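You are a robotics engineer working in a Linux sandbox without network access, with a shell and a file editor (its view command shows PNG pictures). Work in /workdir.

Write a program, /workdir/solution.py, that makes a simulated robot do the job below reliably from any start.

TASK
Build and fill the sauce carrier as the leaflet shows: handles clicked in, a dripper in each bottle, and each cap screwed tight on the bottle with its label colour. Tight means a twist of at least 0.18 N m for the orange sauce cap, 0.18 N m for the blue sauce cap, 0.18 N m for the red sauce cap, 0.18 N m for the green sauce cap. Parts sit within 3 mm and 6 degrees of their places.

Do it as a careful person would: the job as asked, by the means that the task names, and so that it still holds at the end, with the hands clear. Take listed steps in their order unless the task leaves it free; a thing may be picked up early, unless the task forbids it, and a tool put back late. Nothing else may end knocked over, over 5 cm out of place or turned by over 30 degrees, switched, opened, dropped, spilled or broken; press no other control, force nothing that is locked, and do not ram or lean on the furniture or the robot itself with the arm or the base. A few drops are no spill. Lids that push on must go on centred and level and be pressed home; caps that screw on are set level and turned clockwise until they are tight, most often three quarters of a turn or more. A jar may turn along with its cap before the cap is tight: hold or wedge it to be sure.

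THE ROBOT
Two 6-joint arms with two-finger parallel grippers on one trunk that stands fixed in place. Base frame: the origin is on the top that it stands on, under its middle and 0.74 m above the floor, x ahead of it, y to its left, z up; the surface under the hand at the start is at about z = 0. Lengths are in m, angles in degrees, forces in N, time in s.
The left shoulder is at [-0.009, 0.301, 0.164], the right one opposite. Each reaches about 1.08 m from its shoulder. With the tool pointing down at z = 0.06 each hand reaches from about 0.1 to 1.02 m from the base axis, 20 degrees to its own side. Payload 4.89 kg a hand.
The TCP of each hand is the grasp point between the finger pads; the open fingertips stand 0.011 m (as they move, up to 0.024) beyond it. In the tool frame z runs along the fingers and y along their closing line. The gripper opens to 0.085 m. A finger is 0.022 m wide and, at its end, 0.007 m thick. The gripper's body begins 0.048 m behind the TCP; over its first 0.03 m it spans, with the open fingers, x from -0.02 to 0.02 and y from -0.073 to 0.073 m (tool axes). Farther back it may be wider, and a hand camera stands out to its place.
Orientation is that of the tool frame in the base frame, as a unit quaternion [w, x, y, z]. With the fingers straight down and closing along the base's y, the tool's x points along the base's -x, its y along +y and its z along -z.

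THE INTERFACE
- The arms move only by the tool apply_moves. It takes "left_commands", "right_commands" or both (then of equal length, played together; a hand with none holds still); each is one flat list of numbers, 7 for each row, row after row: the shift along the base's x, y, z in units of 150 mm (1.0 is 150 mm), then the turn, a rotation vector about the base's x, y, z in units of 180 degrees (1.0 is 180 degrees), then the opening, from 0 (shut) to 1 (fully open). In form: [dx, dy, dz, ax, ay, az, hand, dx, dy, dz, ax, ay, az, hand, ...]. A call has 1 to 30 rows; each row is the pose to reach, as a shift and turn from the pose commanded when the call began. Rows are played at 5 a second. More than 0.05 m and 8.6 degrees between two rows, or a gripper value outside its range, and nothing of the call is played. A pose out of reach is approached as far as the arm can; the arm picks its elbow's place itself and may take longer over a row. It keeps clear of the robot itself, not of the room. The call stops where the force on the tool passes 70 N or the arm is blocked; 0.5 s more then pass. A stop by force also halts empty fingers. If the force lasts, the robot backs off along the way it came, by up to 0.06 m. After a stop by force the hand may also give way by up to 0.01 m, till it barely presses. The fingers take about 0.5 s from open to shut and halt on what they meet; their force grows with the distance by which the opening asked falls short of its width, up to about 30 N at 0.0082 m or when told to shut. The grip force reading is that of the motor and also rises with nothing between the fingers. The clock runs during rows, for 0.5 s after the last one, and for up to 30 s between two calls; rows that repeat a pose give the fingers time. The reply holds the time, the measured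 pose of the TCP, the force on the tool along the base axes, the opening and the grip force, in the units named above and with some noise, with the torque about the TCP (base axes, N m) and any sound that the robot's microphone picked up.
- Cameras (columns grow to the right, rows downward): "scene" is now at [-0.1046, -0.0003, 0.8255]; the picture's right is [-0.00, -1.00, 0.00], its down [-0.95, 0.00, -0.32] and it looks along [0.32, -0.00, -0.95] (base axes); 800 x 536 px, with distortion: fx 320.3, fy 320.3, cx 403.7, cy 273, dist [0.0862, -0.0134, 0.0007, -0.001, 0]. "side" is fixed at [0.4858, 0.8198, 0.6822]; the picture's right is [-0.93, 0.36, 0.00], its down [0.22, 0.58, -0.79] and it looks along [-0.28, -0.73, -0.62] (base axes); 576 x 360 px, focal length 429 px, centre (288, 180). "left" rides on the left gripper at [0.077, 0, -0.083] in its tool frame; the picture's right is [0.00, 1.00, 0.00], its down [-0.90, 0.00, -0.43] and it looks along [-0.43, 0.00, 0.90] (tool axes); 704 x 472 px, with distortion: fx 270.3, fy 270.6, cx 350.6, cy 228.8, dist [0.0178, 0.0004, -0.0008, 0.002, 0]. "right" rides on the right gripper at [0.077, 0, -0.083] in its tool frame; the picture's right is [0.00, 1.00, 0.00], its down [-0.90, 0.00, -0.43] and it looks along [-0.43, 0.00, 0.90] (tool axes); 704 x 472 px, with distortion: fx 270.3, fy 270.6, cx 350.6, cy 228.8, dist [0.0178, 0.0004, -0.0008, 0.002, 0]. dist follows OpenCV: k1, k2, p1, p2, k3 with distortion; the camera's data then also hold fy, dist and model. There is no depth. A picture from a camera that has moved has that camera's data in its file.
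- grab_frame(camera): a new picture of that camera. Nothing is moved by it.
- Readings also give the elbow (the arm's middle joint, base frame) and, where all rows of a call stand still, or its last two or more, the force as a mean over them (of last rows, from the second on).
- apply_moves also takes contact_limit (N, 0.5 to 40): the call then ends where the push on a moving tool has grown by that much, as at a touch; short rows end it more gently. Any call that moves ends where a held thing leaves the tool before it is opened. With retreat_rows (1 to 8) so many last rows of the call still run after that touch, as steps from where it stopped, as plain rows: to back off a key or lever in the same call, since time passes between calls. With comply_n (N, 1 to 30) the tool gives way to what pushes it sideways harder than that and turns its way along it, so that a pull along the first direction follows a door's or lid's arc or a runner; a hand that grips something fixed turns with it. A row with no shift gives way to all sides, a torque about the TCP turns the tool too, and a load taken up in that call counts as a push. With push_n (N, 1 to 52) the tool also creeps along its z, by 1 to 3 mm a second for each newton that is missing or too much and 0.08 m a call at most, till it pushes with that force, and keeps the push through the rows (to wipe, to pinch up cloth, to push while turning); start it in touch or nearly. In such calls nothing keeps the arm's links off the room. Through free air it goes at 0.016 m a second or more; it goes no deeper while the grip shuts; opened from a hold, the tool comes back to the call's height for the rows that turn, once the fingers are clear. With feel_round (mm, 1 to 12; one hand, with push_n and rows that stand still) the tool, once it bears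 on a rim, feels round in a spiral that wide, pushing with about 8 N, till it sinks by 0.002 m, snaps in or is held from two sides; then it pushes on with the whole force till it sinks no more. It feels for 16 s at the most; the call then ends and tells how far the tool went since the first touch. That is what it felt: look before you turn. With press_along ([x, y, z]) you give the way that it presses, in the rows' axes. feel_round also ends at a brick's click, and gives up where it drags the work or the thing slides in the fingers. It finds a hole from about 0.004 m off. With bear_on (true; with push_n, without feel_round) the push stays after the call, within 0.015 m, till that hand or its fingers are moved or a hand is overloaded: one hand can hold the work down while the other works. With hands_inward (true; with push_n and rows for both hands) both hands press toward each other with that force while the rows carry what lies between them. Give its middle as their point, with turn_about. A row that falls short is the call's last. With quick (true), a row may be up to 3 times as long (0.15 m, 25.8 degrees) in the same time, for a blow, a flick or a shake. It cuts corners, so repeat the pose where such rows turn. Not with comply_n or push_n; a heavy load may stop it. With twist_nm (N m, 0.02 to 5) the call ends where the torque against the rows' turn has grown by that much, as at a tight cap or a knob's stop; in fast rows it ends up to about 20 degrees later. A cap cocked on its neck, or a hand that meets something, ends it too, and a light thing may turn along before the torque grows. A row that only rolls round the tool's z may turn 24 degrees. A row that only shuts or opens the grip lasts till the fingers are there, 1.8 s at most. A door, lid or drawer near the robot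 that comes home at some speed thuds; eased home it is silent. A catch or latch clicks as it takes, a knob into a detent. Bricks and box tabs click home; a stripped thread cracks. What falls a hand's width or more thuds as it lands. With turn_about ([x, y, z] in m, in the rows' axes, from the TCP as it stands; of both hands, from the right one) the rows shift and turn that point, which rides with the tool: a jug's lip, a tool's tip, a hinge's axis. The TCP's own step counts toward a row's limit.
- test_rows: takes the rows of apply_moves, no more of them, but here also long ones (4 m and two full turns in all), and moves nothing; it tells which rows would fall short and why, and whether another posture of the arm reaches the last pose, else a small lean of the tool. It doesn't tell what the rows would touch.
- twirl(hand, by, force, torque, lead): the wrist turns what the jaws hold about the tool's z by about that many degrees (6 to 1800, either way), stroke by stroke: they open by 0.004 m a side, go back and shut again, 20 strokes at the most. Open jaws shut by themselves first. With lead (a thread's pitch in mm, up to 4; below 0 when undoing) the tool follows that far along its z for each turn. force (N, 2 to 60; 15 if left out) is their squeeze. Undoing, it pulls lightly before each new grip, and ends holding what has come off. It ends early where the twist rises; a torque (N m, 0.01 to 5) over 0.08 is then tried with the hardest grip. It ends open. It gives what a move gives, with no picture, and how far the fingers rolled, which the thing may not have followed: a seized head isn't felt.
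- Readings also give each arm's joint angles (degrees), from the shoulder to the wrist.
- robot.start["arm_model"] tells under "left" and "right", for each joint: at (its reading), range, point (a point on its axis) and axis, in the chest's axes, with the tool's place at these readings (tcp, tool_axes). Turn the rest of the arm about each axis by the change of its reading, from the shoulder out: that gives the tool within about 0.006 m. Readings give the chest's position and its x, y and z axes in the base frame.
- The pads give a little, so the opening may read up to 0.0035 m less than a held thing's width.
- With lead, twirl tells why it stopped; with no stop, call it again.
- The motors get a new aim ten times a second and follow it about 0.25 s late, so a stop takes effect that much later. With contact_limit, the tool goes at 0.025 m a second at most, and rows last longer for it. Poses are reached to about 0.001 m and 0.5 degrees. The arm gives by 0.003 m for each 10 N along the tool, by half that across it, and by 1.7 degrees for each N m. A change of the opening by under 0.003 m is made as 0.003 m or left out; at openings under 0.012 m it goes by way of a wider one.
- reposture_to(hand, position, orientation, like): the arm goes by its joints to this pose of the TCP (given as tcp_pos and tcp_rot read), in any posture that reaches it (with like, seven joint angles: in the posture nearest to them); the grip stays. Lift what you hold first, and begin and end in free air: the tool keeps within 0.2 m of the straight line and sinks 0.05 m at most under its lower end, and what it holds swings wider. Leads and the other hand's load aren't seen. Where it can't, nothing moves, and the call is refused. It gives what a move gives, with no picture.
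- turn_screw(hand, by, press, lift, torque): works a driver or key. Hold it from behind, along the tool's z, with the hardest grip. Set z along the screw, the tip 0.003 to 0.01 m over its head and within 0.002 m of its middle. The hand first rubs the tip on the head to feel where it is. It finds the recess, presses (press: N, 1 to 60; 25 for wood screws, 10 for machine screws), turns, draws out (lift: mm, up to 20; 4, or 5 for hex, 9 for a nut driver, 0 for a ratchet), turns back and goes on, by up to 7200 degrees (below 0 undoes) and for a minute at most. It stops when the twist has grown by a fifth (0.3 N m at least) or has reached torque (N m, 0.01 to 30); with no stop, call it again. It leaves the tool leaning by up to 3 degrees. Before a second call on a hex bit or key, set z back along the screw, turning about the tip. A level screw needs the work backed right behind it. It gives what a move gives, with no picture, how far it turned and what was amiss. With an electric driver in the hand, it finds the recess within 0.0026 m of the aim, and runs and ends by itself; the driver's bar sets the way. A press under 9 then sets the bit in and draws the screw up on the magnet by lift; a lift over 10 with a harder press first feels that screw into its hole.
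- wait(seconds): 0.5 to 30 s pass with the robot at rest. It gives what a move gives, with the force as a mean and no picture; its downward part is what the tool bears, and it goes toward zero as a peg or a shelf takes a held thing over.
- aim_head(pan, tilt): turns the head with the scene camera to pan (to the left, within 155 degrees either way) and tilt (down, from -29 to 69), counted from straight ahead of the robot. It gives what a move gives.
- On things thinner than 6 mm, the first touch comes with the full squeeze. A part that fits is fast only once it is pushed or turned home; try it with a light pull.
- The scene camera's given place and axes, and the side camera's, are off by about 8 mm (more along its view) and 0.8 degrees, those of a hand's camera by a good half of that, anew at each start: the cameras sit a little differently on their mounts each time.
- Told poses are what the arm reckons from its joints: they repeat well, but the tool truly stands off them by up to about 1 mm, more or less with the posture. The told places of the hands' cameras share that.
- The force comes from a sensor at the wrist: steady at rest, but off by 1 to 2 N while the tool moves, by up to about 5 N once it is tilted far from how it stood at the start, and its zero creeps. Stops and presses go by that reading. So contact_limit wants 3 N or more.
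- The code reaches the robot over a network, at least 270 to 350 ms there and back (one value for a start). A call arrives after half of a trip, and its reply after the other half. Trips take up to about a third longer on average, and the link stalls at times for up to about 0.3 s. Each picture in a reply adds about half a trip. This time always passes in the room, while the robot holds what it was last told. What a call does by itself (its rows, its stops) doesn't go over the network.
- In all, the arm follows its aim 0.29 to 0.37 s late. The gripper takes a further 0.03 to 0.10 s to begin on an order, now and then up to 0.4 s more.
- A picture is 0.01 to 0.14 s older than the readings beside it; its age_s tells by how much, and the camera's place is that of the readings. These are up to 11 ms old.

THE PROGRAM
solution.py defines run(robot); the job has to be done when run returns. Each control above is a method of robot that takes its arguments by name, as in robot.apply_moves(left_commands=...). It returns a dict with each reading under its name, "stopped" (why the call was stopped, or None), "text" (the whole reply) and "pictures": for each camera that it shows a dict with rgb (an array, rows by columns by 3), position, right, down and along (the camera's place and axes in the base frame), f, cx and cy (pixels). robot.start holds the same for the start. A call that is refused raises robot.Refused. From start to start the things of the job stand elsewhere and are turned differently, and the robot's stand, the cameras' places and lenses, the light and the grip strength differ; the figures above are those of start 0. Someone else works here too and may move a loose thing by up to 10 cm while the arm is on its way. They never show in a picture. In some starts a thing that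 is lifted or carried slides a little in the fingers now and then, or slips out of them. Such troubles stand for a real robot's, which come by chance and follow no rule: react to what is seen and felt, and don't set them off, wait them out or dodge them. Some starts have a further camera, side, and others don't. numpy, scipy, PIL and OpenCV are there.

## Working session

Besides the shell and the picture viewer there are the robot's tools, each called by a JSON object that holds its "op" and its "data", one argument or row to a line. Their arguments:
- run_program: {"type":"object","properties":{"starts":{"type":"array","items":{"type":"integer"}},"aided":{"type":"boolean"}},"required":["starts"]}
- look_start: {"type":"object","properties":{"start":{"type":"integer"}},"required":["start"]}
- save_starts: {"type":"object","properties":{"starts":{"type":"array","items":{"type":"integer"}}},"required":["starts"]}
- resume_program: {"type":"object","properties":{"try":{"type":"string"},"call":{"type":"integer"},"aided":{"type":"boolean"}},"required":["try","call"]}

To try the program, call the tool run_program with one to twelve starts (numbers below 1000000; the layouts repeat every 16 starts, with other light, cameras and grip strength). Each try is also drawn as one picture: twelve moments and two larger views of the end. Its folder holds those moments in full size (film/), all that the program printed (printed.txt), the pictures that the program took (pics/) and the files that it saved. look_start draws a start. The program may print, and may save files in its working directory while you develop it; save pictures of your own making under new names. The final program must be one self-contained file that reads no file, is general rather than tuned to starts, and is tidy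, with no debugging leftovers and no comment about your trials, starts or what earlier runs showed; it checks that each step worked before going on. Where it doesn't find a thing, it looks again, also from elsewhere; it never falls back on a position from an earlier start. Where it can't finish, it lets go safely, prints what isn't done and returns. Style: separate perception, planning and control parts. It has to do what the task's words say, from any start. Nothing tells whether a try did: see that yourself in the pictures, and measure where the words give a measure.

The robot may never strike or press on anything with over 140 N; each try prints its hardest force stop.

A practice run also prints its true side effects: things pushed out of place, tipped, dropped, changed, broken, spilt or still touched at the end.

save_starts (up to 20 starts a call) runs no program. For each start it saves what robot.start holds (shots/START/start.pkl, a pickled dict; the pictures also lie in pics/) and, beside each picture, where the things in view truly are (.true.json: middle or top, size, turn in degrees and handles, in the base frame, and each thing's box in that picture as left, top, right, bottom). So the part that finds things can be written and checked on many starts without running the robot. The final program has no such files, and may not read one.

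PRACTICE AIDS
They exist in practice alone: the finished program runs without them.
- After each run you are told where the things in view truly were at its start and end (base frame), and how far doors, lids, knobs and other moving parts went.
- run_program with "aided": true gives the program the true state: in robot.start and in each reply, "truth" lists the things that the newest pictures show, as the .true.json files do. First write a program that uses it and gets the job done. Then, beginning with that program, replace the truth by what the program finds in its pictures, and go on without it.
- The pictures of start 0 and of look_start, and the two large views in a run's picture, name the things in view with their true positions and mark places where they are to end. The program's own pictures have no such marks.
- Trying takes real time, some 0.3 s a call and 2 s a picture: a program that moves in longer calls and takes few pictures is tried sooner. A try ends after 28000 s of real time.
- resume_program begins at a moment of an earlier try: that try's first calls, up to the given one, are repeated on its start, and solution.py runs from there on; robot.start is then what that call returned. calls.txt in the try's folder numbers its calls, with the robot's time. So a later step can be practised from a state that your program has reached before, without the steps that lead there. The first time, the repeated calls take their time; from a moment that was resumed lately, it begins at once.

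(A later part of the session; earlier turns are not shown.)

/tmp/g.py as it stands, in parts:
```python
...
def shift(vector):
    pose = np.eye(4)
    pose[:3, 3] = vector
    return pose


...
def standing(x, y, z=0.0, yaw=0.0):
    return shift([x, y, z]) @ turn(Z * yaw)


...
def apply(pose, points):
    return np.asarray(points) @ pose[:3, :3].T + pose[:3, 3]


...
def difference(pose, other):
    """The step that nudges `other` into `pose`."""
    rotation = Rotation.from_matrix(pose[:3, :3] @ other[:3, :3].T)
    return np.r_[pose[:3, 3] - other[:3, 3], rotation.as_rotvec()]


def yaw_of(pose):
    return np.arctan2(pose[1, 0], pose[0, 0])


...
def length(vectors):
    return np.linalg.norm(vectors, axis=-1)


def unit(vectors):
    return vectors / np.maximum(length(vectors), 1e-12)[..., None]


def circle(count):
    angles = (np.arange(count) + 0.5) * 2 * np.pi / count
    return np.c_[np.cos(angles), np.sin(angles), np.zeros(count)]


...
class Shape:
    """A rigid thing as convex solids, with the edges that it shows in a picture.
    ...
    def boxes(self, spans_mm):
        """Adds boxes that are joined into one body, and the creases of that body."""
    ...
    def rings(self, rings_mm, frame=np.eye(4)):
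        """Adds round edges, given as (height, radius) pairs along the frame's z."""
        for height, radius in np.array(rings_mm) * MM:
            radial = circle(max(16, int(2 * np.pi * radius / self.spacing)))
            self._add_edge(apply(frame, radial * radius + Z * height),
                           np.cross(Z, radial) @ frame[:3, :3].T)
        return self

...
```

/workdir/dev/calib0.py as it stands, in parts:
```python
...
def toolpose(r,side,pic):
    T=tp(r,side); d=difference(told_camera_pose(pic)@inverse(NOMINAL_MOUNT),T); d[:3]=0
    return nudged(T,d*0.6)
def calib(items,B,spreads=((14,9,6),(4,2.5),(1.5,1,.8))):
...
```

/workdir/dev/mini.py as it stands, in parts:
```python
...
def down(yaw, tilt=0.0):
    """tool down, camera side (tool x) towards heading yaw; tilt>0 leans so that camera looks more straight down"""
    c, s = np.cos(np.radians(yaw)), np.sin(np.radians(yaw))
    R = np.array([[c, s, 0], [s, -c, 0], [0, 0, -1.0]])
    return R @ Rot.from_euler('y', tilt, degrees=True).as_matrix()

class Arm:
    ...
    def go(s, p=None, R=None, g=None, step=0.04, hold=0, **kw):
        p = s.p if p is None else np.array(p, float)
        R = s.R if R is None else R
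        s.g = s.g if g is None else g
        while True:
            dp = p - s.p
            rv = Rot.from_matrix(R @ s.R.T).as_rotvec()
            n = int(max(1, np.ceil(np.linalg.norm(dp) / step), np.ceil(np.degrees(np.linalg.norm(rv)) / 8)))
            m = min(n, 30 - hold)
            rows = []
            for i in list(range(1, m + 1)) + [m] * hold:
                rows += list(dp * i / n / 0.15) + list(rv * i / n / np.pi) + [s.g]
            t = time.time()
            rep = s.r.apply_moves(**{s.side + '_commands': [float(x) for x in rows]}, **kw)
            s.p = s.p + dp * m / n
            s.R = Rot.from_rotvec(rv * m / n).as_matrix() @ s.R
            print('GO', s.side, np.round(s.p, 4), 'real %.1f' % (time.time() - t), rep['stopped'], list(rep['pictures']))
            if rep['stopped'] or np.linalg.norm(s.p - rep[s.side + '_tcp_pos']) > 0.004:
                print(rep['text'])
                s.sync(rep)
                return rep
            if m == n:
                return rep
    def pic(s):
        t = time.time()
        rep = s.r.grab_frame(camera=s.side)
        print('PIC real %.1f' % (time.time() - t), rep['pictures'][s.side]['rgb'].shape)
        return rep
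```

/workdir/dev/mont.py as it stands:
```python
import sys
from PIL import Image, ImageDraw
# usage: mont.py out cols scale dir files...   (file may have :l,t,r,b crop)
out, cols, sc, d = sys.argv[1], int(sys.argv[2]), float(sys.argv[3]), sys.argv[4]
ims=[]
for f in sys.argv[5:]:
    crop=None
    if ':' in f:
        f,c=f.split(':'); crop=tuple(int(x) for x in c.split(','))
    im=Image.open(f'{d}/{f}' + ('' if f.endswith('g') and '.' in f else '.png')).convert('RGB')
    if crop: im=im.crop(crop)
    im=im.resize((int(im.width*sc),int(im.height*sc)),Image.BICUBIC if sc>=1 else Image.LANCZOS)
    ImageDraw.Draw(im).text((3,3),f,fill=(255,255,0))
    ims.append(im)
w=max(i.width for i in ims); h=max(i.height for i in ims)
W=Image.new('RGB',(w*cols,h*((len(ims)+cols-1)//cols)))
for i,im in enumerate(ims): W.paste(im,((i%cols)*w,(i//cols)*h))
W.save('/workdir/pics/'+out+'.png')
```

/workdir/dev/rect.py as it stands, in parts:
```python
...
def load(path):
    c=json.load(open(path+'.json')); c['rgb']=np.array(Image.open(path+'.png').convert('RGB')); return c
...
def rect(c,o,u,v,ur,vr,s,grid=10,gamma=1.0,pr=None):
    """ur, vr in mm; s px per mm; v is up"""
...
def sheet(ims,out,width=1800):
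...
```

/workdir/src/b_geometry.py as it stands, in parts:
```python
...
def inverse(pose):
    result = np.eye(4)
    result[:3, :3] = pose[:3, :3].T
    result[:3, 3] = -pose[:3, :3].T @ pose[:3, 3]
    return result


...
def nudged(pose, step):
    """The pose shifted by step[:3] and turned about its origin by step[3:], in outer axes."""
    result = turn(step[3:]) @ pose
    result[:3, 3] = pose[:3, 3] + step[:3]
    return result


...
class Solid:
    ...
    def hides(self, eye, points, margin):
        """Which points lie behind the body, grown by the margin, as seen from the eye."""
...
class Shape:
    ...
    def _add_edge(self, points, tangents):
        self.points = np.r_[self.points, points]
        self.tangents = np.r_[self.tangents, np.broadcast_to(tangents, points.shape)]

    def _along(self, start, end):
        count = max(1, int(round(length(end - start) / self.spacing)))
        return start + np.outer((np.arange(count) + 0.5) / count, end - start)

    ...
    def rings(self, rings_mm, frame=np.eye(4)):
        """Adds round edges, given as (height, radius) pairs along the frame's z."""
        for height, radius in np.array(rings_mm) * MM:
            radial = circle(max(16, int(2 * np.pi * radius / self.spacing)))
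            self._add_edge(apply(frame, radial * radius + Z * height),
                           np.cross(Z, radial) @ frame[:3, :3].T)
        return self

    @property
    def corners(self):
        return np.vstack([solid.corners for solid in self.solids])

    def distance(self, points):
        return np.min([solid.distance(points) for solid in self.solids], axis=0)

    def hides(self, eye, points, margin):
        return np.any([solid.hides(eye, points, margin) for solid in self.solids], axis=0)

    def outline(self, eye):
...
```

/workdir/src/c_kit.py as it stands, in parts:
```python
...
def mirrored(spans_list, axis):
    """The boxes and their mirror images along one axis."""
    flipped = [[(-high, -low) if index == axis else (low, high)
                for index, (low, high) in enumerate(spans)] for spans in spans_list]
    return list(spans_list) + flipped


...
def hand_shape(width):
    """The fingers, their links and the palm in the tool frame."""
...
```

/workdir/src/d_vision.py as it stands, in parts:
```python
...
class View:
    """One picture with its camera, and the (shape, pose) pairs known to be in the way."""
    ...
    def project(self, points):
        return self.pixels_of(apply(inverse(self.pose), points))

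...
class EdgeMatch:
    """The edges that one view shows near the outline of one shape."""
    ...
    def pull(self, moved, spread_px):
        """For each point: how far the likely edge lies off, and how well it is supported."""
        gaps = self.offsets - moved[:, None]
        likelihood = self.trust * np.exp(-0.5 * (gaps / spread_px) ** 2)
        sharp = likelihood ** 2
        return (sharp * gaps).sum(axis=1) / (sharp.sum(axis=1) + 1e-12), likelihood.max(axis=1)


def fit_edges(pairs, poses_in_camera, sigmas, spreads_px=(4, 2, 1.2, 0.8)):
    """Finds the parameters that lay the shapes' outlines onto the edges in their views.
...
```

```bash
cd /workdir; cat > dev/dims.py <<'EOF'
exec(open('/workdir/dev/calib0.py').read().split("if __name__")[0])
sys.path.insert(0,'/workdir/dev')
from rect import rect, sheet, load
def dimfit(obs, groups, spread=1.2):
    """obs: (view, shape, pose); groups: name -> f(points mm)-> displacement per mm"""
    A=[];ms=[]
    for v,sh,P in obs:
        m=EdgeMatch(v,sh,P,5)
        J=np.stack([np.sum((v.project(apply(P,m.points+f(m.points*1000)*1e-4))-m.pixels)*m.normals,1)*10 for f in groups.values()],1)
        A.append(J); ms.append(m)
    x=np.zeros(len(groups))
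    for it in range(12):
        N=np.eye(len(x))*.5; g=-x*.5
        for J,m in zip(A,ms):
            gap,sup=m.pull(J@x,spread*(1.6 if it<5 else 1)); w=m.share*sup/(sup+.3)
            N+=J.T@(J*w[:,None]); g+=J.T@(gap*w)
        x+=np.linalg.solve(N,g)
    sd=np.sqrt(np.diag(np.linalg.inv(N)))
    print('  '.join(f'{k}:{a:+.2f}({s:.2f})' for k,a,s in zip(groups,x,sd)))
def coord(ax,val,cond=lambda p:True):
    def f(p):
        d=np.zeros_like(p); v=np.abs(p[:,ax]) if ax<2 else p[:,ax]
        d[:,ax]=(np.abs(v-val)<1e-3)*cond(p)*(np.sign(p[:,ax]) if ax<2 else 1); return d
    return f
def overlay(v,items,sc=2,crop=None,gamma=.7):
    im=cv2.resize((255*(v.rgb/255)**gamma).astype(np.uint8),None,fx=sc,fy=sc,interpolation=cv2.INTER_CUBIC)
    for sh,P in items:
        m=EdgeMatch(v,sh,P,3); gap,sup=m.pull(np.zeros(len(m.points)),1)
        for (x,y),s in zip((m.pixels+.5)*sc-.5,sup):
            c=(0,255,0) if s>.25 else (255,0,255)
            if sc>=2: cv2.circle(im,(int(round(x*16)),int(round(y*16))),12,c,-1,cv2.LINE_AA,4)
            else: im[int(round(y)),int(round(x))]=c
    if crop: im=im[int(crop[1]*sc):int(crop[3]*sc),int(crop[0]*sc):int(crop[2]*sc)]
    return im
if __name__=='__main__':
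    cal=pickle.load(open('dev/calib0.pkl','rb')); obs=[]; hobs=[]; hand=hand_shape(.085)
    for s in (3,19,35,51):
        log=pickle.load(open(f'runs/006_start{s}/log.pkl','rb'))
        for side in ('left','right'):
            M,B,Vs,Ts=cal[s,side]
            pics=[l[4] for l in log if l[0]==side]
            obs+=[(View(p,V,[(hand,T)]),BASE,B) for p,V,T in list(zip(pics,Vs,Ts))[1:10:2]+list(zip(pics,Vs,Ts))[11:14]]
            hobs.append(View(pics[0],M))
    g={f'x{v}':coord(0,v) for v in (112,119,137)}; g.update({f'y{v}':coord(1,v) for v in (26.5,34.5,45,48)}); g.update({f'z{v}':coord(2,v) for v in (0,10,72)})
    def ring(p): 
        c=np.c_[np.sign(p[:,0])*128,np.sign(p[:,1])*28.5,p[:,2]]; return p-c,(length(p-c)<4)[:,None]
    g['hx']=lambda p: ring(p)[1]*np.sign(p)*X; g['hy']=lambda p: ring(p)[1]*np.sign(p)*Y; g['hr']=lambda p: ring(p)[1]*unit(ring(p)[0])
    dimfit(obs,g)
    ims=[overlay(obs[1][0],[(BASE,obs[1][2])],2,(150,0,550,300)),overlay(obs[7][0],[(BASE,obs[7][2])],1.4,(0,0,704,400))]
    for v in hobs[:6]:
        ims.append(rect({'rgb':v.rgb},[0,.0426,0],X,Z,(-18,18),(-35,18),8,5,.5,v.project))
    sheet(ims,'a')
EOF
python3 dev/dims.py
```

```text
x112:+0.06(0.01)  x119:+0.23(0.02)  x137:+0.13(0.01)  y26.5:+0.37(0.01)  y34.5:-0.09(0.01)  y45:-0.09(0.01)  y48:+0.02(0.01)  z0:+0.43(0.05)  z10:+1.18(0.02)  z72:-0.27(0.01)  hx:+0.29(0.02)  hy:-0.43(0.02)  hr:-0.28(0.01)
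```

View /workdir/pics/a.png

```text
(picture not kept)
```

```bash
cd /workdir; cat > dev/dims2.py <<'EOF'
exec(open('/workdir/dev/dims.py').read().split("\nif __name__")[0])
def base_shape():
    end = [[(119.2, 137.2), (-45, 45), (12, 72)], [(112, 119.2), (-26.8, 26.8), (12, 72)]]
    end += mirrored([[(112, 119.2), (34.4, 45), (12, 72)]], 1)
    shape = Shape(2.5).boxes([[(-137.2, 137.2), (-48, 48), (0, 12)]] + mirrored(end, 0))
    for x, y in itertools.product((-128.2, 128.2), (-28, 28)):
        shape.rings([(72, 3.5)], shift([x * MM, y * MM, 0]))
    return shape
BASE=base_shape()
obs=[];hobs=[];out={}
for s in (3,19,35,51):
    log=pickle.load(open(f'runs/006_start{s}/log.pkl','rb'))
    for side in ('left','right'):
        items=[(toolpose(r1,side,pic),pic) for sd,p,R,r0,pic,r1 in log if sd==side][:-1]
        M,B,views,e=calib(items,standing(.332,.142,0,-84*DEG))
        print(s,side,'mount',difference(M,NOMINAL_MOUNT)*K,'base',B[:3,3]*1000,round(yaw_of(B)/DEG,2),'rms',e.std(0)*K)
        obs+=[(v,BASE,B) for v in views[1:10:2]+views[11:14]]
        hobs+=[View(items[k][1],M) for k in (0,6)]
        out[s,side]=(M,B,[v.pose for v in views],[T for T,p in items])
pickle.dump(out,open('dev/calib0.pkl','wb'))
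g={f'x{v}':coord(0,v) for v in (112,119.2,137.2)}; g.update({f'y{v}':coord(1,v) for v in (26.8,34.4,45,48)}); g.update({f'z{v}':coord(2,v) for v in (0,12,72)})
def ring(p): 
    c=np.c_[np.sign(p[:,0])*128.2,np.sign(p[:,1])*28,p[:,2]]; return p-c,(length(p-c)<4)[:,None]
g['hx']=lambda p: ring(p)[1]*np.sign(p)*X; g['hy']=lambda p: ring(p)[1]*np.sign(p)*Y; g['hr']=lambda p: ring(p)[1]*unit(ring(p)[0])
dimfit(obs,g)
PAD=Shape(1).boxes(mirrored([[(-11,11),(42.3,49.5),(-27,10.5)]],1))
g={'x':coord(0,11),'yi':coord(1,42.3),'yo':coord(1,49.5),'z0':coord(2,-27),'z1':coord(2,10.5),'dx':lambda p:0*p+X,'dy':lambda p:0*p+Y}
dimfit([(v,PAD,np.eye(4)) for v in hobs],g)
for i in range(8): dimfit([(v,PAD,np.eye(4)) for v in hobs[2*i:2*i+2]],{'dx':lambda p:0*p+X,'dy':lambda p:0*p+Y,'dz':lambda p:0*p+Z})
sheet([overlay(hobs[1],[(PAD,np.eye(4))],2.5,(0,240,704,472),.45)],'a')
EOF
python3 dev/dims2.py
```

```text
3 left mount [-4.73  1.35 -1.13 -0.14  0.05  0.23] base [332.11 142.67  -0.53] -83.51 rms [0.05 0.14 0.08 0.07 0.05 0.02]
3 right mount [-2.39 -4.67  0.46 -0.02 -0.33 -0.38] base [331.28 142.89   0.17] -83.44 rms [0.1  0.15 0.15 0.04 0.05 0.05]
19 left mount [-1.38  1.84  0.04 -0.01 -0.08  0.59] base [332.03 142.21   0.01] -83.56 rms [0.08 0.12 0.13 0.07 0.04 0.03]
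19 right mount [-2.2   2.5  -2.2   0.63  0.02 -0.31] base [332.15 142.66  -0.05] -83.52 rms [0.07 0.16 0.12 0.05 0.03 0.04]
35 left mount [-0.12  2.32 -0.18 -0.21 -0.2  -0.22] base [332.14 142.96   0.22] -83.46 rms [0.09 0.13 0.14 0.07 0.05 0.02]
35 right mount [-8.11  4.61 11.23 -0.08 -0.31 -0.04] base [332.02 142.43  -0.37] -83.54 rms [0.09 0.13 0.15 0.04 0.04 0.03]
51 left mount [ 1.84 -0.71  0.78 -0.    0.07 -0.04] base [331.99 142.76   0.2 ] -83.37 rms [0.15 0.17 0.35 0.05 0.05 0.08]
51 right mount [-0.21  3.42  1.93  0.2  -0.15  0.27] base [332.28 142.42  -0.36] -83.53 rms [0.07 0.16 0.13 0.05 0.04 0.02]
x112:+0.07(0.01)  x119.2:+0.12(0.02)  x137.2:+0.04(0.01)  y26.8:+0.08(0.01)  y34.4:+0.01(0.01)  y45:-0.07(0.01)  y48:-0.01(0.01)  z0:+1.09(0.05)  z12:-0.24(0.02)  z72:-0.08(0.01)  hx:+0.20(0.02)  hy:+0.12(0.02)  hr:+0.04(0.01)
x:+0.02(0.03)  yi:+0.75(0.07)  yo:+0.22(0.09)  z0:+0.67(0.09)  z1:+0.81(0.17)  dx:-0.41(0.13)  dy:+0.04(0.01)
dx:+0.55(0.04)  dy:+0.08(0.02)  dz:+0.10(0.04)
dx:+0.39(0.04)  dy:-0.01(0.02)  dz:-0.54(0.04)
dx:+0.53(0.04)  dy:+0.11(0.02)  dz:-0.21(0.04)
dx:+0.35(0.04)  dy:+0.14(0.02)  dz:-0.02(0.04)
dx:+0.48(0.04)  dy:+0.15(0.02)  dz:-0.73(0.04)
dx:+0.24(0.03)  dy:+0.19(0.02)  dz:-0.00(0.03)
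dx:+0.45(0.04)  dy:-0.18(0.02)  dz:-0.40(0.04)
dx:+0.35(0.04)  dy:+0.04(0.02)  dz:+0.04(0.04)
```

View /workdir/pics/a.png

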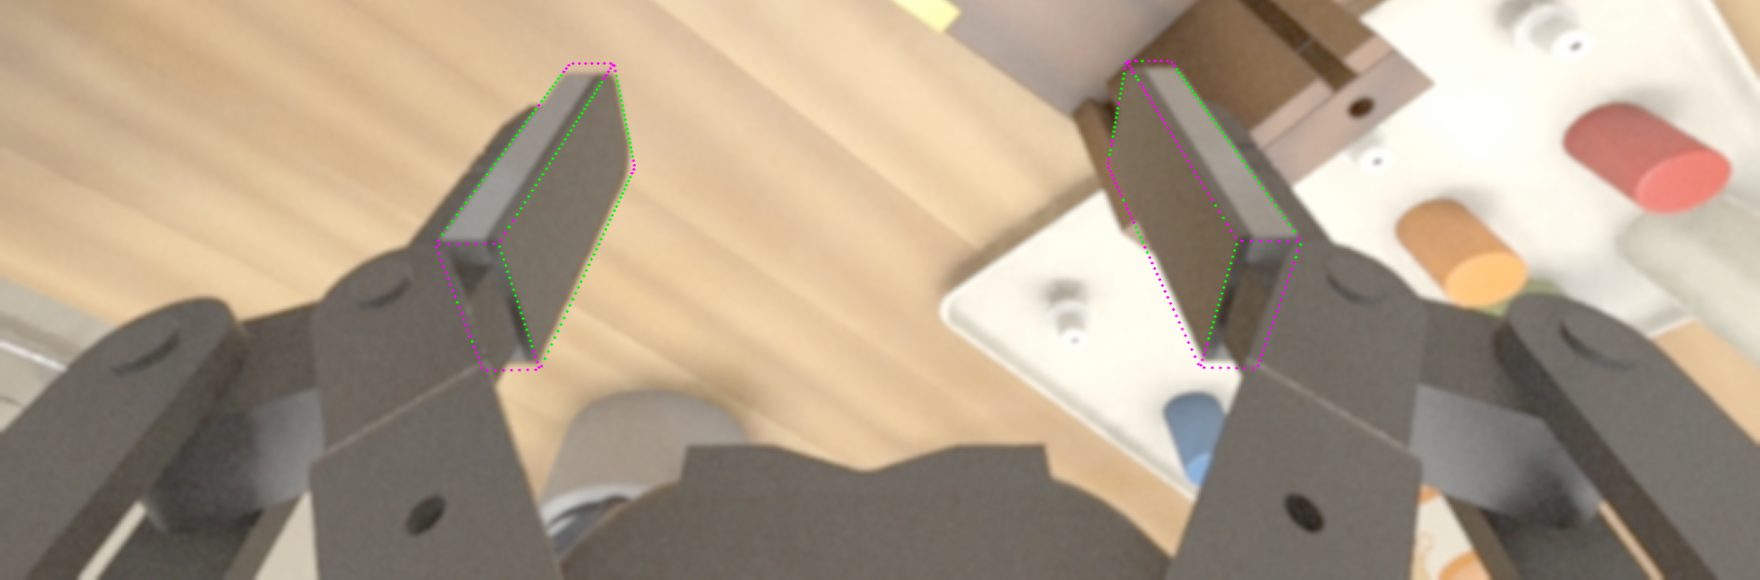

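```bash
cd /workdir; python3 - <<'EOF'
import re
s=open('src/b_geometry.py').read()
s=s.replace('''    @property
    def corners(self):''','''    def lines(self, vertices_mm):
        """Adds a chain of straight edges."""
        vertices = np.array(vertices_mm) * MM
        for start, end in zip(vertices, vertices[1:]):
            self._add_edge(self._along(start, end), unit(end - start))
        return self

    @property
    def corners(self):''')
s=s.replace('''        return np.any([solid.hides(eye, points, margin) for solid in self.solids], axis=0)
''','''        hidden = np.zeros(points.shape[:-1], bool)
        for solid in self.solids:
            hidden |= solid.hides(eye, points, margin)
        return hidden
''')
open('src/b_geometry.py','w').write(s)
s=open('src/c_kit.py').read()
a=s.index('    end = [[(119'); b=s.index('    return shape')
s=s[:a]+'''    end = [[(119.3, 137.3), (-45, 45), (12, 72)], [(112.1, 119.3), (-26.9, 26.9), (12, 72)]]
    end += mirrored([[(112.1, 119.3), (34.4, 45), (12, 72)]], 1)
    shape = Shape(2.5).boxes([[(-137.3, 137.3), (-48, 48), (0, 12)]] + mirrored(end, 0))
    for x, y in itertools.product((-128.4, 128.4), (-28.1, 28.1)):
        shape.rings([(72, 3.5)], shift([x * MM, y * MM, 0]))
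'''+s[b:]
open('src/c_kit.py','w').write(s)
EOF
cat > dev/handfit.py <<'EOF'
exec(open('/workdir/dev/dims.py').read().split("\nif __name__")[0])
cal=pickle.load(open('dev/calib0.pkl','rb')); views=[]; singles=[]
for s in (3,19,35,51):
    log=pickle.load(open(f'runs/006_start{s}/log.pkl','rb'))
    for side in ('left','right'):
        pics=[l[4] for l in log if l[0]==side]
        views.append(View(dict(pics[0],rgb=np.mean([p['rgb'] for p in pics[:12]],0)),cal[s,side][0]))
        singles.append([dict(pics[0],rgb=np.mean([pics[i]['rgb'] for i in ii],0)) for ii in ((0,5,14),(14,),(2,3,7))])
v0=views[0]
def back(px,ax,val):
    uv=(np.array(px)/2.5+[0,240]-v0.centre)/v0.focal; uv/=1+.0178*uv@uv
    d=v0.pose[:3,:3]@np.r_[uv,1]; p=(v0.eye+d*(val*MM-v0.eye[ax])/d[ax])*1000; p[1]=abs(p[1]); return p
chains=[[(11,49.7,-25),(11,49.7,-10)],[(11,49.7,-1),(11,49.7,6)],[back((568,74),0,10),back((606,74),0,10)],[(6,42.7,10.8),(-6,42.7,10.8)],[(-11,42.7,5),(-11,42.7,-25)],
 [back((503,405),0,19),back((553,555),0,19)],
 [back((684,478),0,26),back((688,448),0,16),back((772,446),0,16),back((858,469),0,21)],
 [back((572,555),0,30),back((620,515),0,30),back((675,487),0,30)],
 [back((30,415),0,13),back((125,330),0,13)],[back((250,319),0,7),back((312,302),0,7)]]
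chains=[np.array(c,float) for c in chains]
def mk(ch):
    sh=Shape(.7)
    for c in ch: sh.lines(c).lines(c*[1,-1,1])
    return sh
for spread in (3,2,1.2,1):
  for ci,c in enumerate(chains):
    N=np.eye(c.size)*.3; g=np.zeros(c.size)
    for sgn in (1,-1):
      for k in range(len(c)-1):
        f=np.array([1,sgn,1]); sh=Shape(.7).lines(c[k:k+2]*f)
        for v in views:
            m=EdgeMatch(v,sh,np.eye(4),8)
            if not len(m.points): continue
            t=length(m.points*1000-c[k]*f)/length(c[k+1]-c[k])
            J=np.zeros((len(t),c.size))
            for a in range(3):
                d=np.sum((v.project(m.points+np.eye(3)[a]*f*1e-4)-m.pixels)*m.normals,1)*10
                J[:,3*k+a]=d*(1-t); J[:,3*k+3+a]=d*t
            gap,sup=m.pull(np.zeros(len(t)),spread); w=sup/(sup+.3)*m.share
            N+=J.T@(J*w[:,None]); g+=J.T@(gap*w)
    if ci<5: N+=np.eye(c.size)*20
    chains[ci]=c+np.linalg.solve(N,g).reshape(-1,3)
chains=[np.round(c,2) for c in chains]
for c in chains: print([tuple(map(float,p)) for p in c])
H=mk(chains); E=[]
for v,ss in zip(views,singles):
  for p in ss:
    w=View(p,NOMINAL_MOUNT)
    M0=nudged(NOMINAL_MOUNT,np.r_[(v.pose-NOMINAL_MOUNT)[:3,3],0,0,0]); w.pose=M0
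    x=fit_edges([(w,H)],lambda x:[inverse(nudged(M0,x))],[5*MM]*3+[.6*DEG]*3)
    M=nudged(M0,x); E.append(np.r_[difference(M,v.pose)*K,(apply(M@inverse(v.pose),[0,0,.08])-[0,0,.08])*1000])
  print(E[-3],E[-2][3:6],E[-1][3:6])
print(np.std(E,0))
sheet([overlay(views[k],[(H,np.eye(4))],2,(0,240,704,472),.6) for k in (0,5)],'a')
EOF
python3 dev/handfit.py
```

```text
[(10.54, 49.82, -25.0), (10.62, 49.75, -10.0)]
[(10.81, 49.48, -1.01), (10.74, 49.45, 6.0)]
[(10.05, 48.91, 8.63), (10.05, 42.74, 8.57)]
[(6.0, 42.85, 10.9), (-6.0, 42.85, 10.89)]
[(-11.28, 42.98, 5.0), (-11.48, 43.07, -25.0)]
[(9.17, 28.03, -50.98), (8.88, 19.59, -60.48)]
[(21.21, 11.14, -64.54), (10.71, 15.47, -49.16), (14.89, 7.52, -51.28), (17.19, -3.15, -55.26)]
[(32.77, 13.24, -65.51), (29.79, 12.36, -62.48), (29.42, 10.28, -61.27)]
[(11.22, 74.8, -46.08), (11.88, 74.36, -38.16)]
[(8.18, 65.77, -34.24), (8.33, 60.65, -32.52)]
[-0.06 -0.1  -0.05 -0.02 -0.09  0.02 -0.3  -0.06 -0.16] [ 0.   -0.12  0.04] [-0.04 -0.1   0.02]
[ 0.09  0.3   0.29  0.12  0.    0.11  0.08 -0.19  0.31] [ 0.13 -0.08  0.12] [ 0.1  -0.    0.08]
[-0.16 -0.54 -0.18 -0.11  0.12 -0.16  0.19 -0.03 -0.01] [-0.1  -0.01 -0.17] [-0.11  0.02 -0.17]
[ 0.13 -0.    0.11  0.01 -0.11  0.04 -0.19 -0.08 -0.04] [ 0.02 -0.15  0.04] [ 0.02 -0.15  0.04]
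[-0.07 -0.55  0.3  -0.15  0.06 -0.1   0.09  0.02  0.38] [-0.13 -0.01 -0.12] [-0.15  0.08 -0.11]
[ 0.02  0.   -0.32  0.01  0.08  0.05  0.24 -0.1  -0.23] [-0.03  0.04  0.01] [-0.04  0.02 -0.03]
[-0.24  0.52 -0.09  0.13  0.19  0.08  0.29  0.04  0.16] [0.13 0.2  0.07] [0.14 0.16 0.08]
[-0.08 -0.5  -0.56 -0.12  0.19 -0.2   0.45  0.09 -0.3 ] [-0.12  0.17 -0.22] [-0.11  0.16 -0.19]
[0.12 0.38 0.28 0.1  0.11 0.11 0.24 0.08 0.24]
```

View /workdir/pics/a.png

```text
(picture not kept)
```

```bash
cd /workdir
cat dev/mini.py | sed "s/^            print('GO'.*$/            pass/; s/^                print(rep\['text'\])/                pass/; /print('PIC/d" > dev/mini2.py
cat >> dev/mini2.py <<'EOF'
LOG = open('log.txt', 'w')
def show(tag, rep, side):
    skip = ('left_', 'right_', 'chest', 'head', 'text', 'truth', 'pictures', 'time_s', 'left joints', 'right joints')
    print(tag, rep.get('time_s'), side[0], rep.get(side+'_tcp_pos'), 'F', rep.get(side+'_force'), 'T', rep.get(side+'_ft_torque'), 'w', rep.get(side+'_width'), 'q6', rep[side+'_joint angles'][6], {k: v for k, v in rep.items() if not k.startswith(skip) and v is not None}, file=LOG, flush=True)
    return rep
def servo(A, p, R=None):
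    p = np.array(p, float)
    rep = A.go(p, R)
    for _ in range(2):
        e = p - rep[A.side + '_tcp_pos']
        if np.abs(e[:2]).max() < 0.0003: break
        rep = A.go(A.p + e)
    return rep
def dz(A, d, **kw):
    return A.go(A.p + [0, 0, d], **kw)
def onbase(c, x, y):
    a = np.radians(-83.5)
    return [c[0] + x * np.cos(a) - y * np.sin(a), c[1] + x * np.sin(a) + y * np.cos(a)]
CL, CR = (0.3321, 0.1427), (0.3313, 0.1429)
def pick(A, p, yaw, g, up):
    A.go([p[0], p[1], up], down(yaw), g=g)
    servo(A, p)
    show('grip', A.go(g=0, hold=2), A.side); A.pic()
    A.go([A.p[0], A.p[1], up], step=0.03)
EOF
cat dev/mini2.py > solution.py; cat >> solution.py <<'EOF'
def run(robot):
    L, R = Arm(robot, 'left'), Arm(robot, 'right')
    R.go([0.45, -0.35, 0.33])
    L.go([0.36, 0.3, 0.28])
    for x, y in ((0.397, 0.03065), (0.455, -0.03065)):
        pick(L, [x, 0.4503, 0.06], 270, 0.3, 0.16)
        servo(L, onbase(CL, 0, y) + [0.16], down(276.5)); L.pic()
        servo(L, onbase(CL, 0, y) + [0.133]); L.pic()
        show('slat', dz(L, -0.068, contact_limit=6), 'left')
        L.go(g=0.25, hold=2); dz(L, 0.09); L.pic()
    for y, x in ((0.362, 0.057), (0.45, 0), (0.538, -0.057)):
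        pick(L, [0.335, y + 0.0003, 0.065], 270, 0.3, 0.16)
        servo(L, onbase(CL, x, 0) + [0.16], down(186.5)); L.pic()
        servo(L, onbase(CL, x, 0) + [0.133]); L.pic()
        show('divider', dz(L, -0.063, contact_limit=6), 'left')
        L.go(g=0.2, hold=2); dz(L, 0.09); L.pic()
    L.go([0.33, 0.3, 0.3], down(180)); L.go([0.4, 0.5, 0.3], g=1)
    for p, x in (([0.30, -0.2095, 0.15], -0.0855), ([0.44, -0.2095, 0.15], -0.0285), ([0.37, -0.2095, 0.15], 0.0855)):
        pick(R, p, 180, 0.55, 0.32)
        R.go(onbase(CR, x, 0) + [0.32], down(276.5)); R.pic()
        servo(R, onbase(CR, x, 0) + [0.22]); R.pic()
        show('bottle', dz(R, -0.066, contact_limit=6), 'right')
        R.go(g=0.55, hold=2); dz(R, 0.06); R.pic(); dz(R, 0.1)
    for px, x in ((0.3, -0.0855), (0.37, -0.0285), (0.44, 0.0855)):
        pick(R, [px - 0.0005, -0.0595, 0.0395], 180, 0.4, 0.24)
        R.go(onbase(CR, x, 0) + [0.24], down(186.5))
        servo(R, onbase(CR, x, 0) + [0.21]); R.pic()
        servo(R, onbase(CR, x, 0) + [0.194]); R.pic()
        show('dripper', dz(R, -0.016, contact_limit=4, step=0.002), 'right')
        show('dripper2', dz(R, -0.016, contact_limit=30, step=0.002), 'right')
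        R.go(g=0.4, hold=2); dz(R, 0.04); R.pic(); dz(R, 0.03)
    pick(R, [0.3695, -0.1295, 0.040], 180, 0.6, 0.24)
    R.go(onbase(CR, -0.0855, 0) + [0.24], down(186.5))
    servo(R, onbase(CR, -0.0855, 0) + [0.22]); R.pic()
    servo(R, onbase(CR, -0.0855, 0) + [0.207]); R.pic()
EOF
```

```text
(no output)
```

{"op": "run_program", "data": {
  "starts": [3],
  "aided": true
}}

```text
start 3: the program ran to its end; ended at 328 s after 213 calls; force stops 0; side effects: carrier cap0 is still touched; picture: runs/007_start3/film.png
truly, at the start (base frame, m): sauce carrier base middle [0.332, 0.142, 0.036], turned -84.0 degrees; notched side slat middle [0.455, 0.45, 0.032], turned -90.0 degrees; notched side slat middle [0.397, 0.45, 0.032], turned -90.0 degrees; divider middle [0.335, 0.538, 0.032], turned -90.0 degrees; divider middle [0.335, 0.45, 0.032], turned -90.0 degrees; divider middle [0.335, 0.362, 0.032], turned -90.0 degrees; comeback sauce bottle middle [0.3, -0.21, 0.075], turned -90.0 degrees; white dripper middle [0.44, -0.06, 0.015], turned -90.0 degrees; ranch sauce bottle middle [0.44, -0.21, 0.075], turned -90.0 degrees; white dripper middle [0.37, -0.06, 0.015], turned -90.0 degrees; hot pepper sauce bottle middle [0.091, -0.132, 0.071], turned 27.0 degrees; white dripper middle [0.3, -0.06, 0.015], turned -90.0 degrees; green tomato sauce bottle middle [0.37, -0.21, 0.075], turned -90.0 degrees; white dripper middle [0.23, -0.06, 0.015], turned -90.0 degrees; wire carrier handle middle [0.255, 0.51, 0.041], turned 0.0 degrees; wire carrier handle middle [0.255, 0.39, 0.041], turned 0.0 degrees
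truly, at the end (base frame, m): sauce carrier base middle [0.332, 0.143, 0.036], turned -84.0 degrees; notched side slat middle [0.302, 0.139, 0.04], turned -83.0 degrees; notched side slat middle [0.363, 0.146, 0.04], turned -84.0 degrees; divider middle [0.325, 0.199, 0.04], turned -173.0 degrees; divider middle [0.332, 0.142, 0.04], turned -174.0 degrees; divider middle [0.339, 0.086, 0.04], turned -174.0 degrees; comeback sauce bottle middle [0.323, 0.226, 0.083], turned 6.0 degrees; white dripper middle [0.342, 0.057, 0.156], turned -83.0 degrees; ranch sauce bottle middle [0.329, 0.172, 0.083], turned 7.0 degrees; white dripper middle [0.328, 0.171, 0.156], turned -84.0 degrees; hot pepper sauce bottle middle [0.091, -0.132, 0.071], turned 27.0 degrees; white dripper middle [0.323, 0.227, 0.156], turned -83.0 degrees; green tomato sauce bottle middle [0.342, 0.057, 0.083], turned 6.0 degrees; white dripper middle [0.23, -0.06, 0.015], turned -90.0 degrees; wire carrier handle middle [0.255, 0.51, 0.041], turned 0.0 degrees; wire carrier handle middle [0.255, 0.39, 0.041], turned 0.0 degrees
```

```bash
cd /workdir; D=runs/007_start3; grep -v ^grip $D/log.txt | cut -c1-330; tail -1 $D/calls.txt; P=($(ls $D/pics | grep png | sed 's/.png//' | tail -n +5)); echo ${P[@]}; python3 dev/mont.py a 3 0.85 $D/pics ${P[1]} ${P[6]} ${P[14]} ${P[21]} ${P[22]} ${P[33]} ${P[35]} ${P[45]} ${P[46]}
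```

```text
slat 21.2 l [0.3627, 0.1462, 0.0681] F [0.1, 0.4, 1.0] T [0.07, 0.08, 0.04] w 0.0059 q6 119.5 {'stopped': "stopped in row 2 (left hand): the force on the tool changed by as much as was asked; the commanded pose now lies on the row's line, as far along as the tool got", 'stopped in row 2 (left hand)': "the force on the tool chang
slat 46.4 l [0.3021, 0.139, 0.0677] F [0.4, 0.1, 0.4] T [-0.01, 0.06, 0.01] w 0.0059 q6 124.7 {'stopped': "stopped in row 2 (left hand): the force on the tool changed by as much as was asked; the commanded pose now lies on the row's line, as far along as the tool got", 'stopped in row 2 (left hand)': "the force on the tool chang
divider 73.7 l [0.3395, 0.0865, 0.0728] F [0.5, 0.4, -0.2] T [-0.07, 0.06, 0.01] w 0.005 q6 38.6 {'stopped': "stopped in row 2 (left hand): the force on the tool changed by as much as was asked; the commanded pose now lies on the row's line, as far along as the tool got", 'stopped in row 2 (left hand)': "the force on the tool ch
divider 101.1 l [0.332, 0.1419, 0.0735] F [0.2, -0.2, -0.1] T [0.0, 0.01, 0.01] w 0.005 q6 31.6 {'stopped': "stopped in row 2 (left hand): the force on the tool changed by as much as was asked; the commanded pose now lies on the row's line, as far along as the tool got", 'stopped in row 2 (left hand)': "the force on the tool cha
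divider 127.2 l [0.3253, 0.1984, 0.0732] F [0.5, 0.1, 0.7] T [-0.03, 0.05, 0.0] w 0.005 q6 23.6 {'stopped': "stopped in row 2 (left hand): the force on the tool changed by as much as was asked; the commanded pose now lies on the row's line, as far along as the tool got", 'stopped in row 2 (left hand)': "the force on the tool cha
bottle 155.7 r [0.3217, 0.2272, 0.1582] F [-0.3, -0.1, -2.5] T [0.05, -0.05, 0.0] w 0.0224 q6 -39.6 {'stopped': "stopped in row 2 (right hand): the force on the tool changed by as much as was asked; the commanded pose now lies on the row's line, as far along as the tool got", 'stopped in row 2 (right hand)': "the force on the to
bottle 184.5 r [0.3283, 0.1722, 0.159] F [-0.1, 0.1, -2.8] T [-0.01, 0.03, 0.01] w 0.0224 q6 -42.8 {'stopped': "stopped in row 2 (right hand): the force on the tool changed by as much as was asked; the commanded pose now lies on the row's line, as far along as the tool got", 'stopped in row 2 (right hand)': "the force on the too
bottle 213.0 r [0.3408, 0.0577, 0.1587] F [0.2, 0.2, -2.7] T [-0.03, 0.07, 0.03] w 0.0224 q6 -50.7 {'stopped': "stopped in row 2 (right hand): the force on the tool changed by as much as was asked; the commanded pose now lies on the row's line, as far along as the tool got", 'stopped in row 2 (right hand)': "the force on the too
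dripper 239.4 r [0.3218, 0.2276, 0.1812] F [0.5, -0.2, 0.8] T [-0.03, 0.04, 0.02] w 0.0125 q6 50.1 {'stopped': "stopped in row 9 (right hand): the force on the tool changed by as much as was asked; the commanded pose now lies on the row's line, as far along as the tool got", 'stopped in row 9 (right hand)': "the force on the too
dripper2 242.1 r [0.3222, 0.2285, 0.1811] F [-0.1, -0.9, 1.3] T [0.0, 0.01, 0.02] w 0.0125 q6 50.2 {'stopped': "stopped in row 8 (right hand): the force on the tool changed by as much as was asked; the commanded pose now lies on the row's line, as far along as the tool got", 'stopped in row 8 (right hand)': "the force on the too
dripper 271.1 r [0.3284, 0.1715, 0.1812] F [0.6, 0.1, 0.6] T [0.01, 0.07, 0.02] w 0.0125 q6 47.3 {'stopped': "stopped in row 9 (right hand): the force on the tool changed by as much as was asked; the commanded pose now lies on the row's line, as far along as the tool got", 'stopped in row 9 (right hand)': "the force on the tool 
dripper2 273.7 r [0.3283, 0.1716, 0.1811] F [0.6, 0.3, 0.9] T [0.03, 0.0, 0.0] w 0.0125 q6 47.3 {'stopped': "stopped in row 8 (right hand): the force on the tool changed by as much as was asked; the commanded pose now lies on the row's line, as far along as the tool got", 'stopped in row 8 (right hand)': "the force on the tool c
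dripper 298.8 r [0.3414, 0.0578, 0.1812] F [0.0, -0.1, 0.0] T [-0.09, 0.09, 0.01] w 0.0125 q6 39.0 {'stopped': "stopped in row 8 (right hand): the force on the tool changed by as much as was asked; the commanded pose now lies on the row's line, as far along as the tool got", 'stopped in row 8 (right hand)': "the force on the too
dripper2 301.4 r [0.3414, 0.0587, 0.1811] F [0.2, -0.4, 1.5] T [-0.05, 0.05, 0.02] w 0.0125 q6 39.1 {'stopped': "stopped in row 8 (right hand): the force on the tool changed by as much as was asked; the commanded pose now lies on the row's line, as far along as the tool got", 'stopped in row 8 (right hand)': "the force on the to
213 328.1 s grab_frame
007_left 011_left 013_left 018_left 023_left 030_left 034_left 039_left 047_left 053_left 058_left 063_left 071_left 076_left 081_left 086_left 091_left 097_left 101_left 107_left 114_right 118_right 122_right 127_right 134_right 138_right 142_right 147_right 154_right 157_right 162_right 166_right 174_right 179_right 181_right 186_right 194_right 201_right 205_right 211_right 217_right 222_right 226_right 231_right 239_right 246_right 250_right
```

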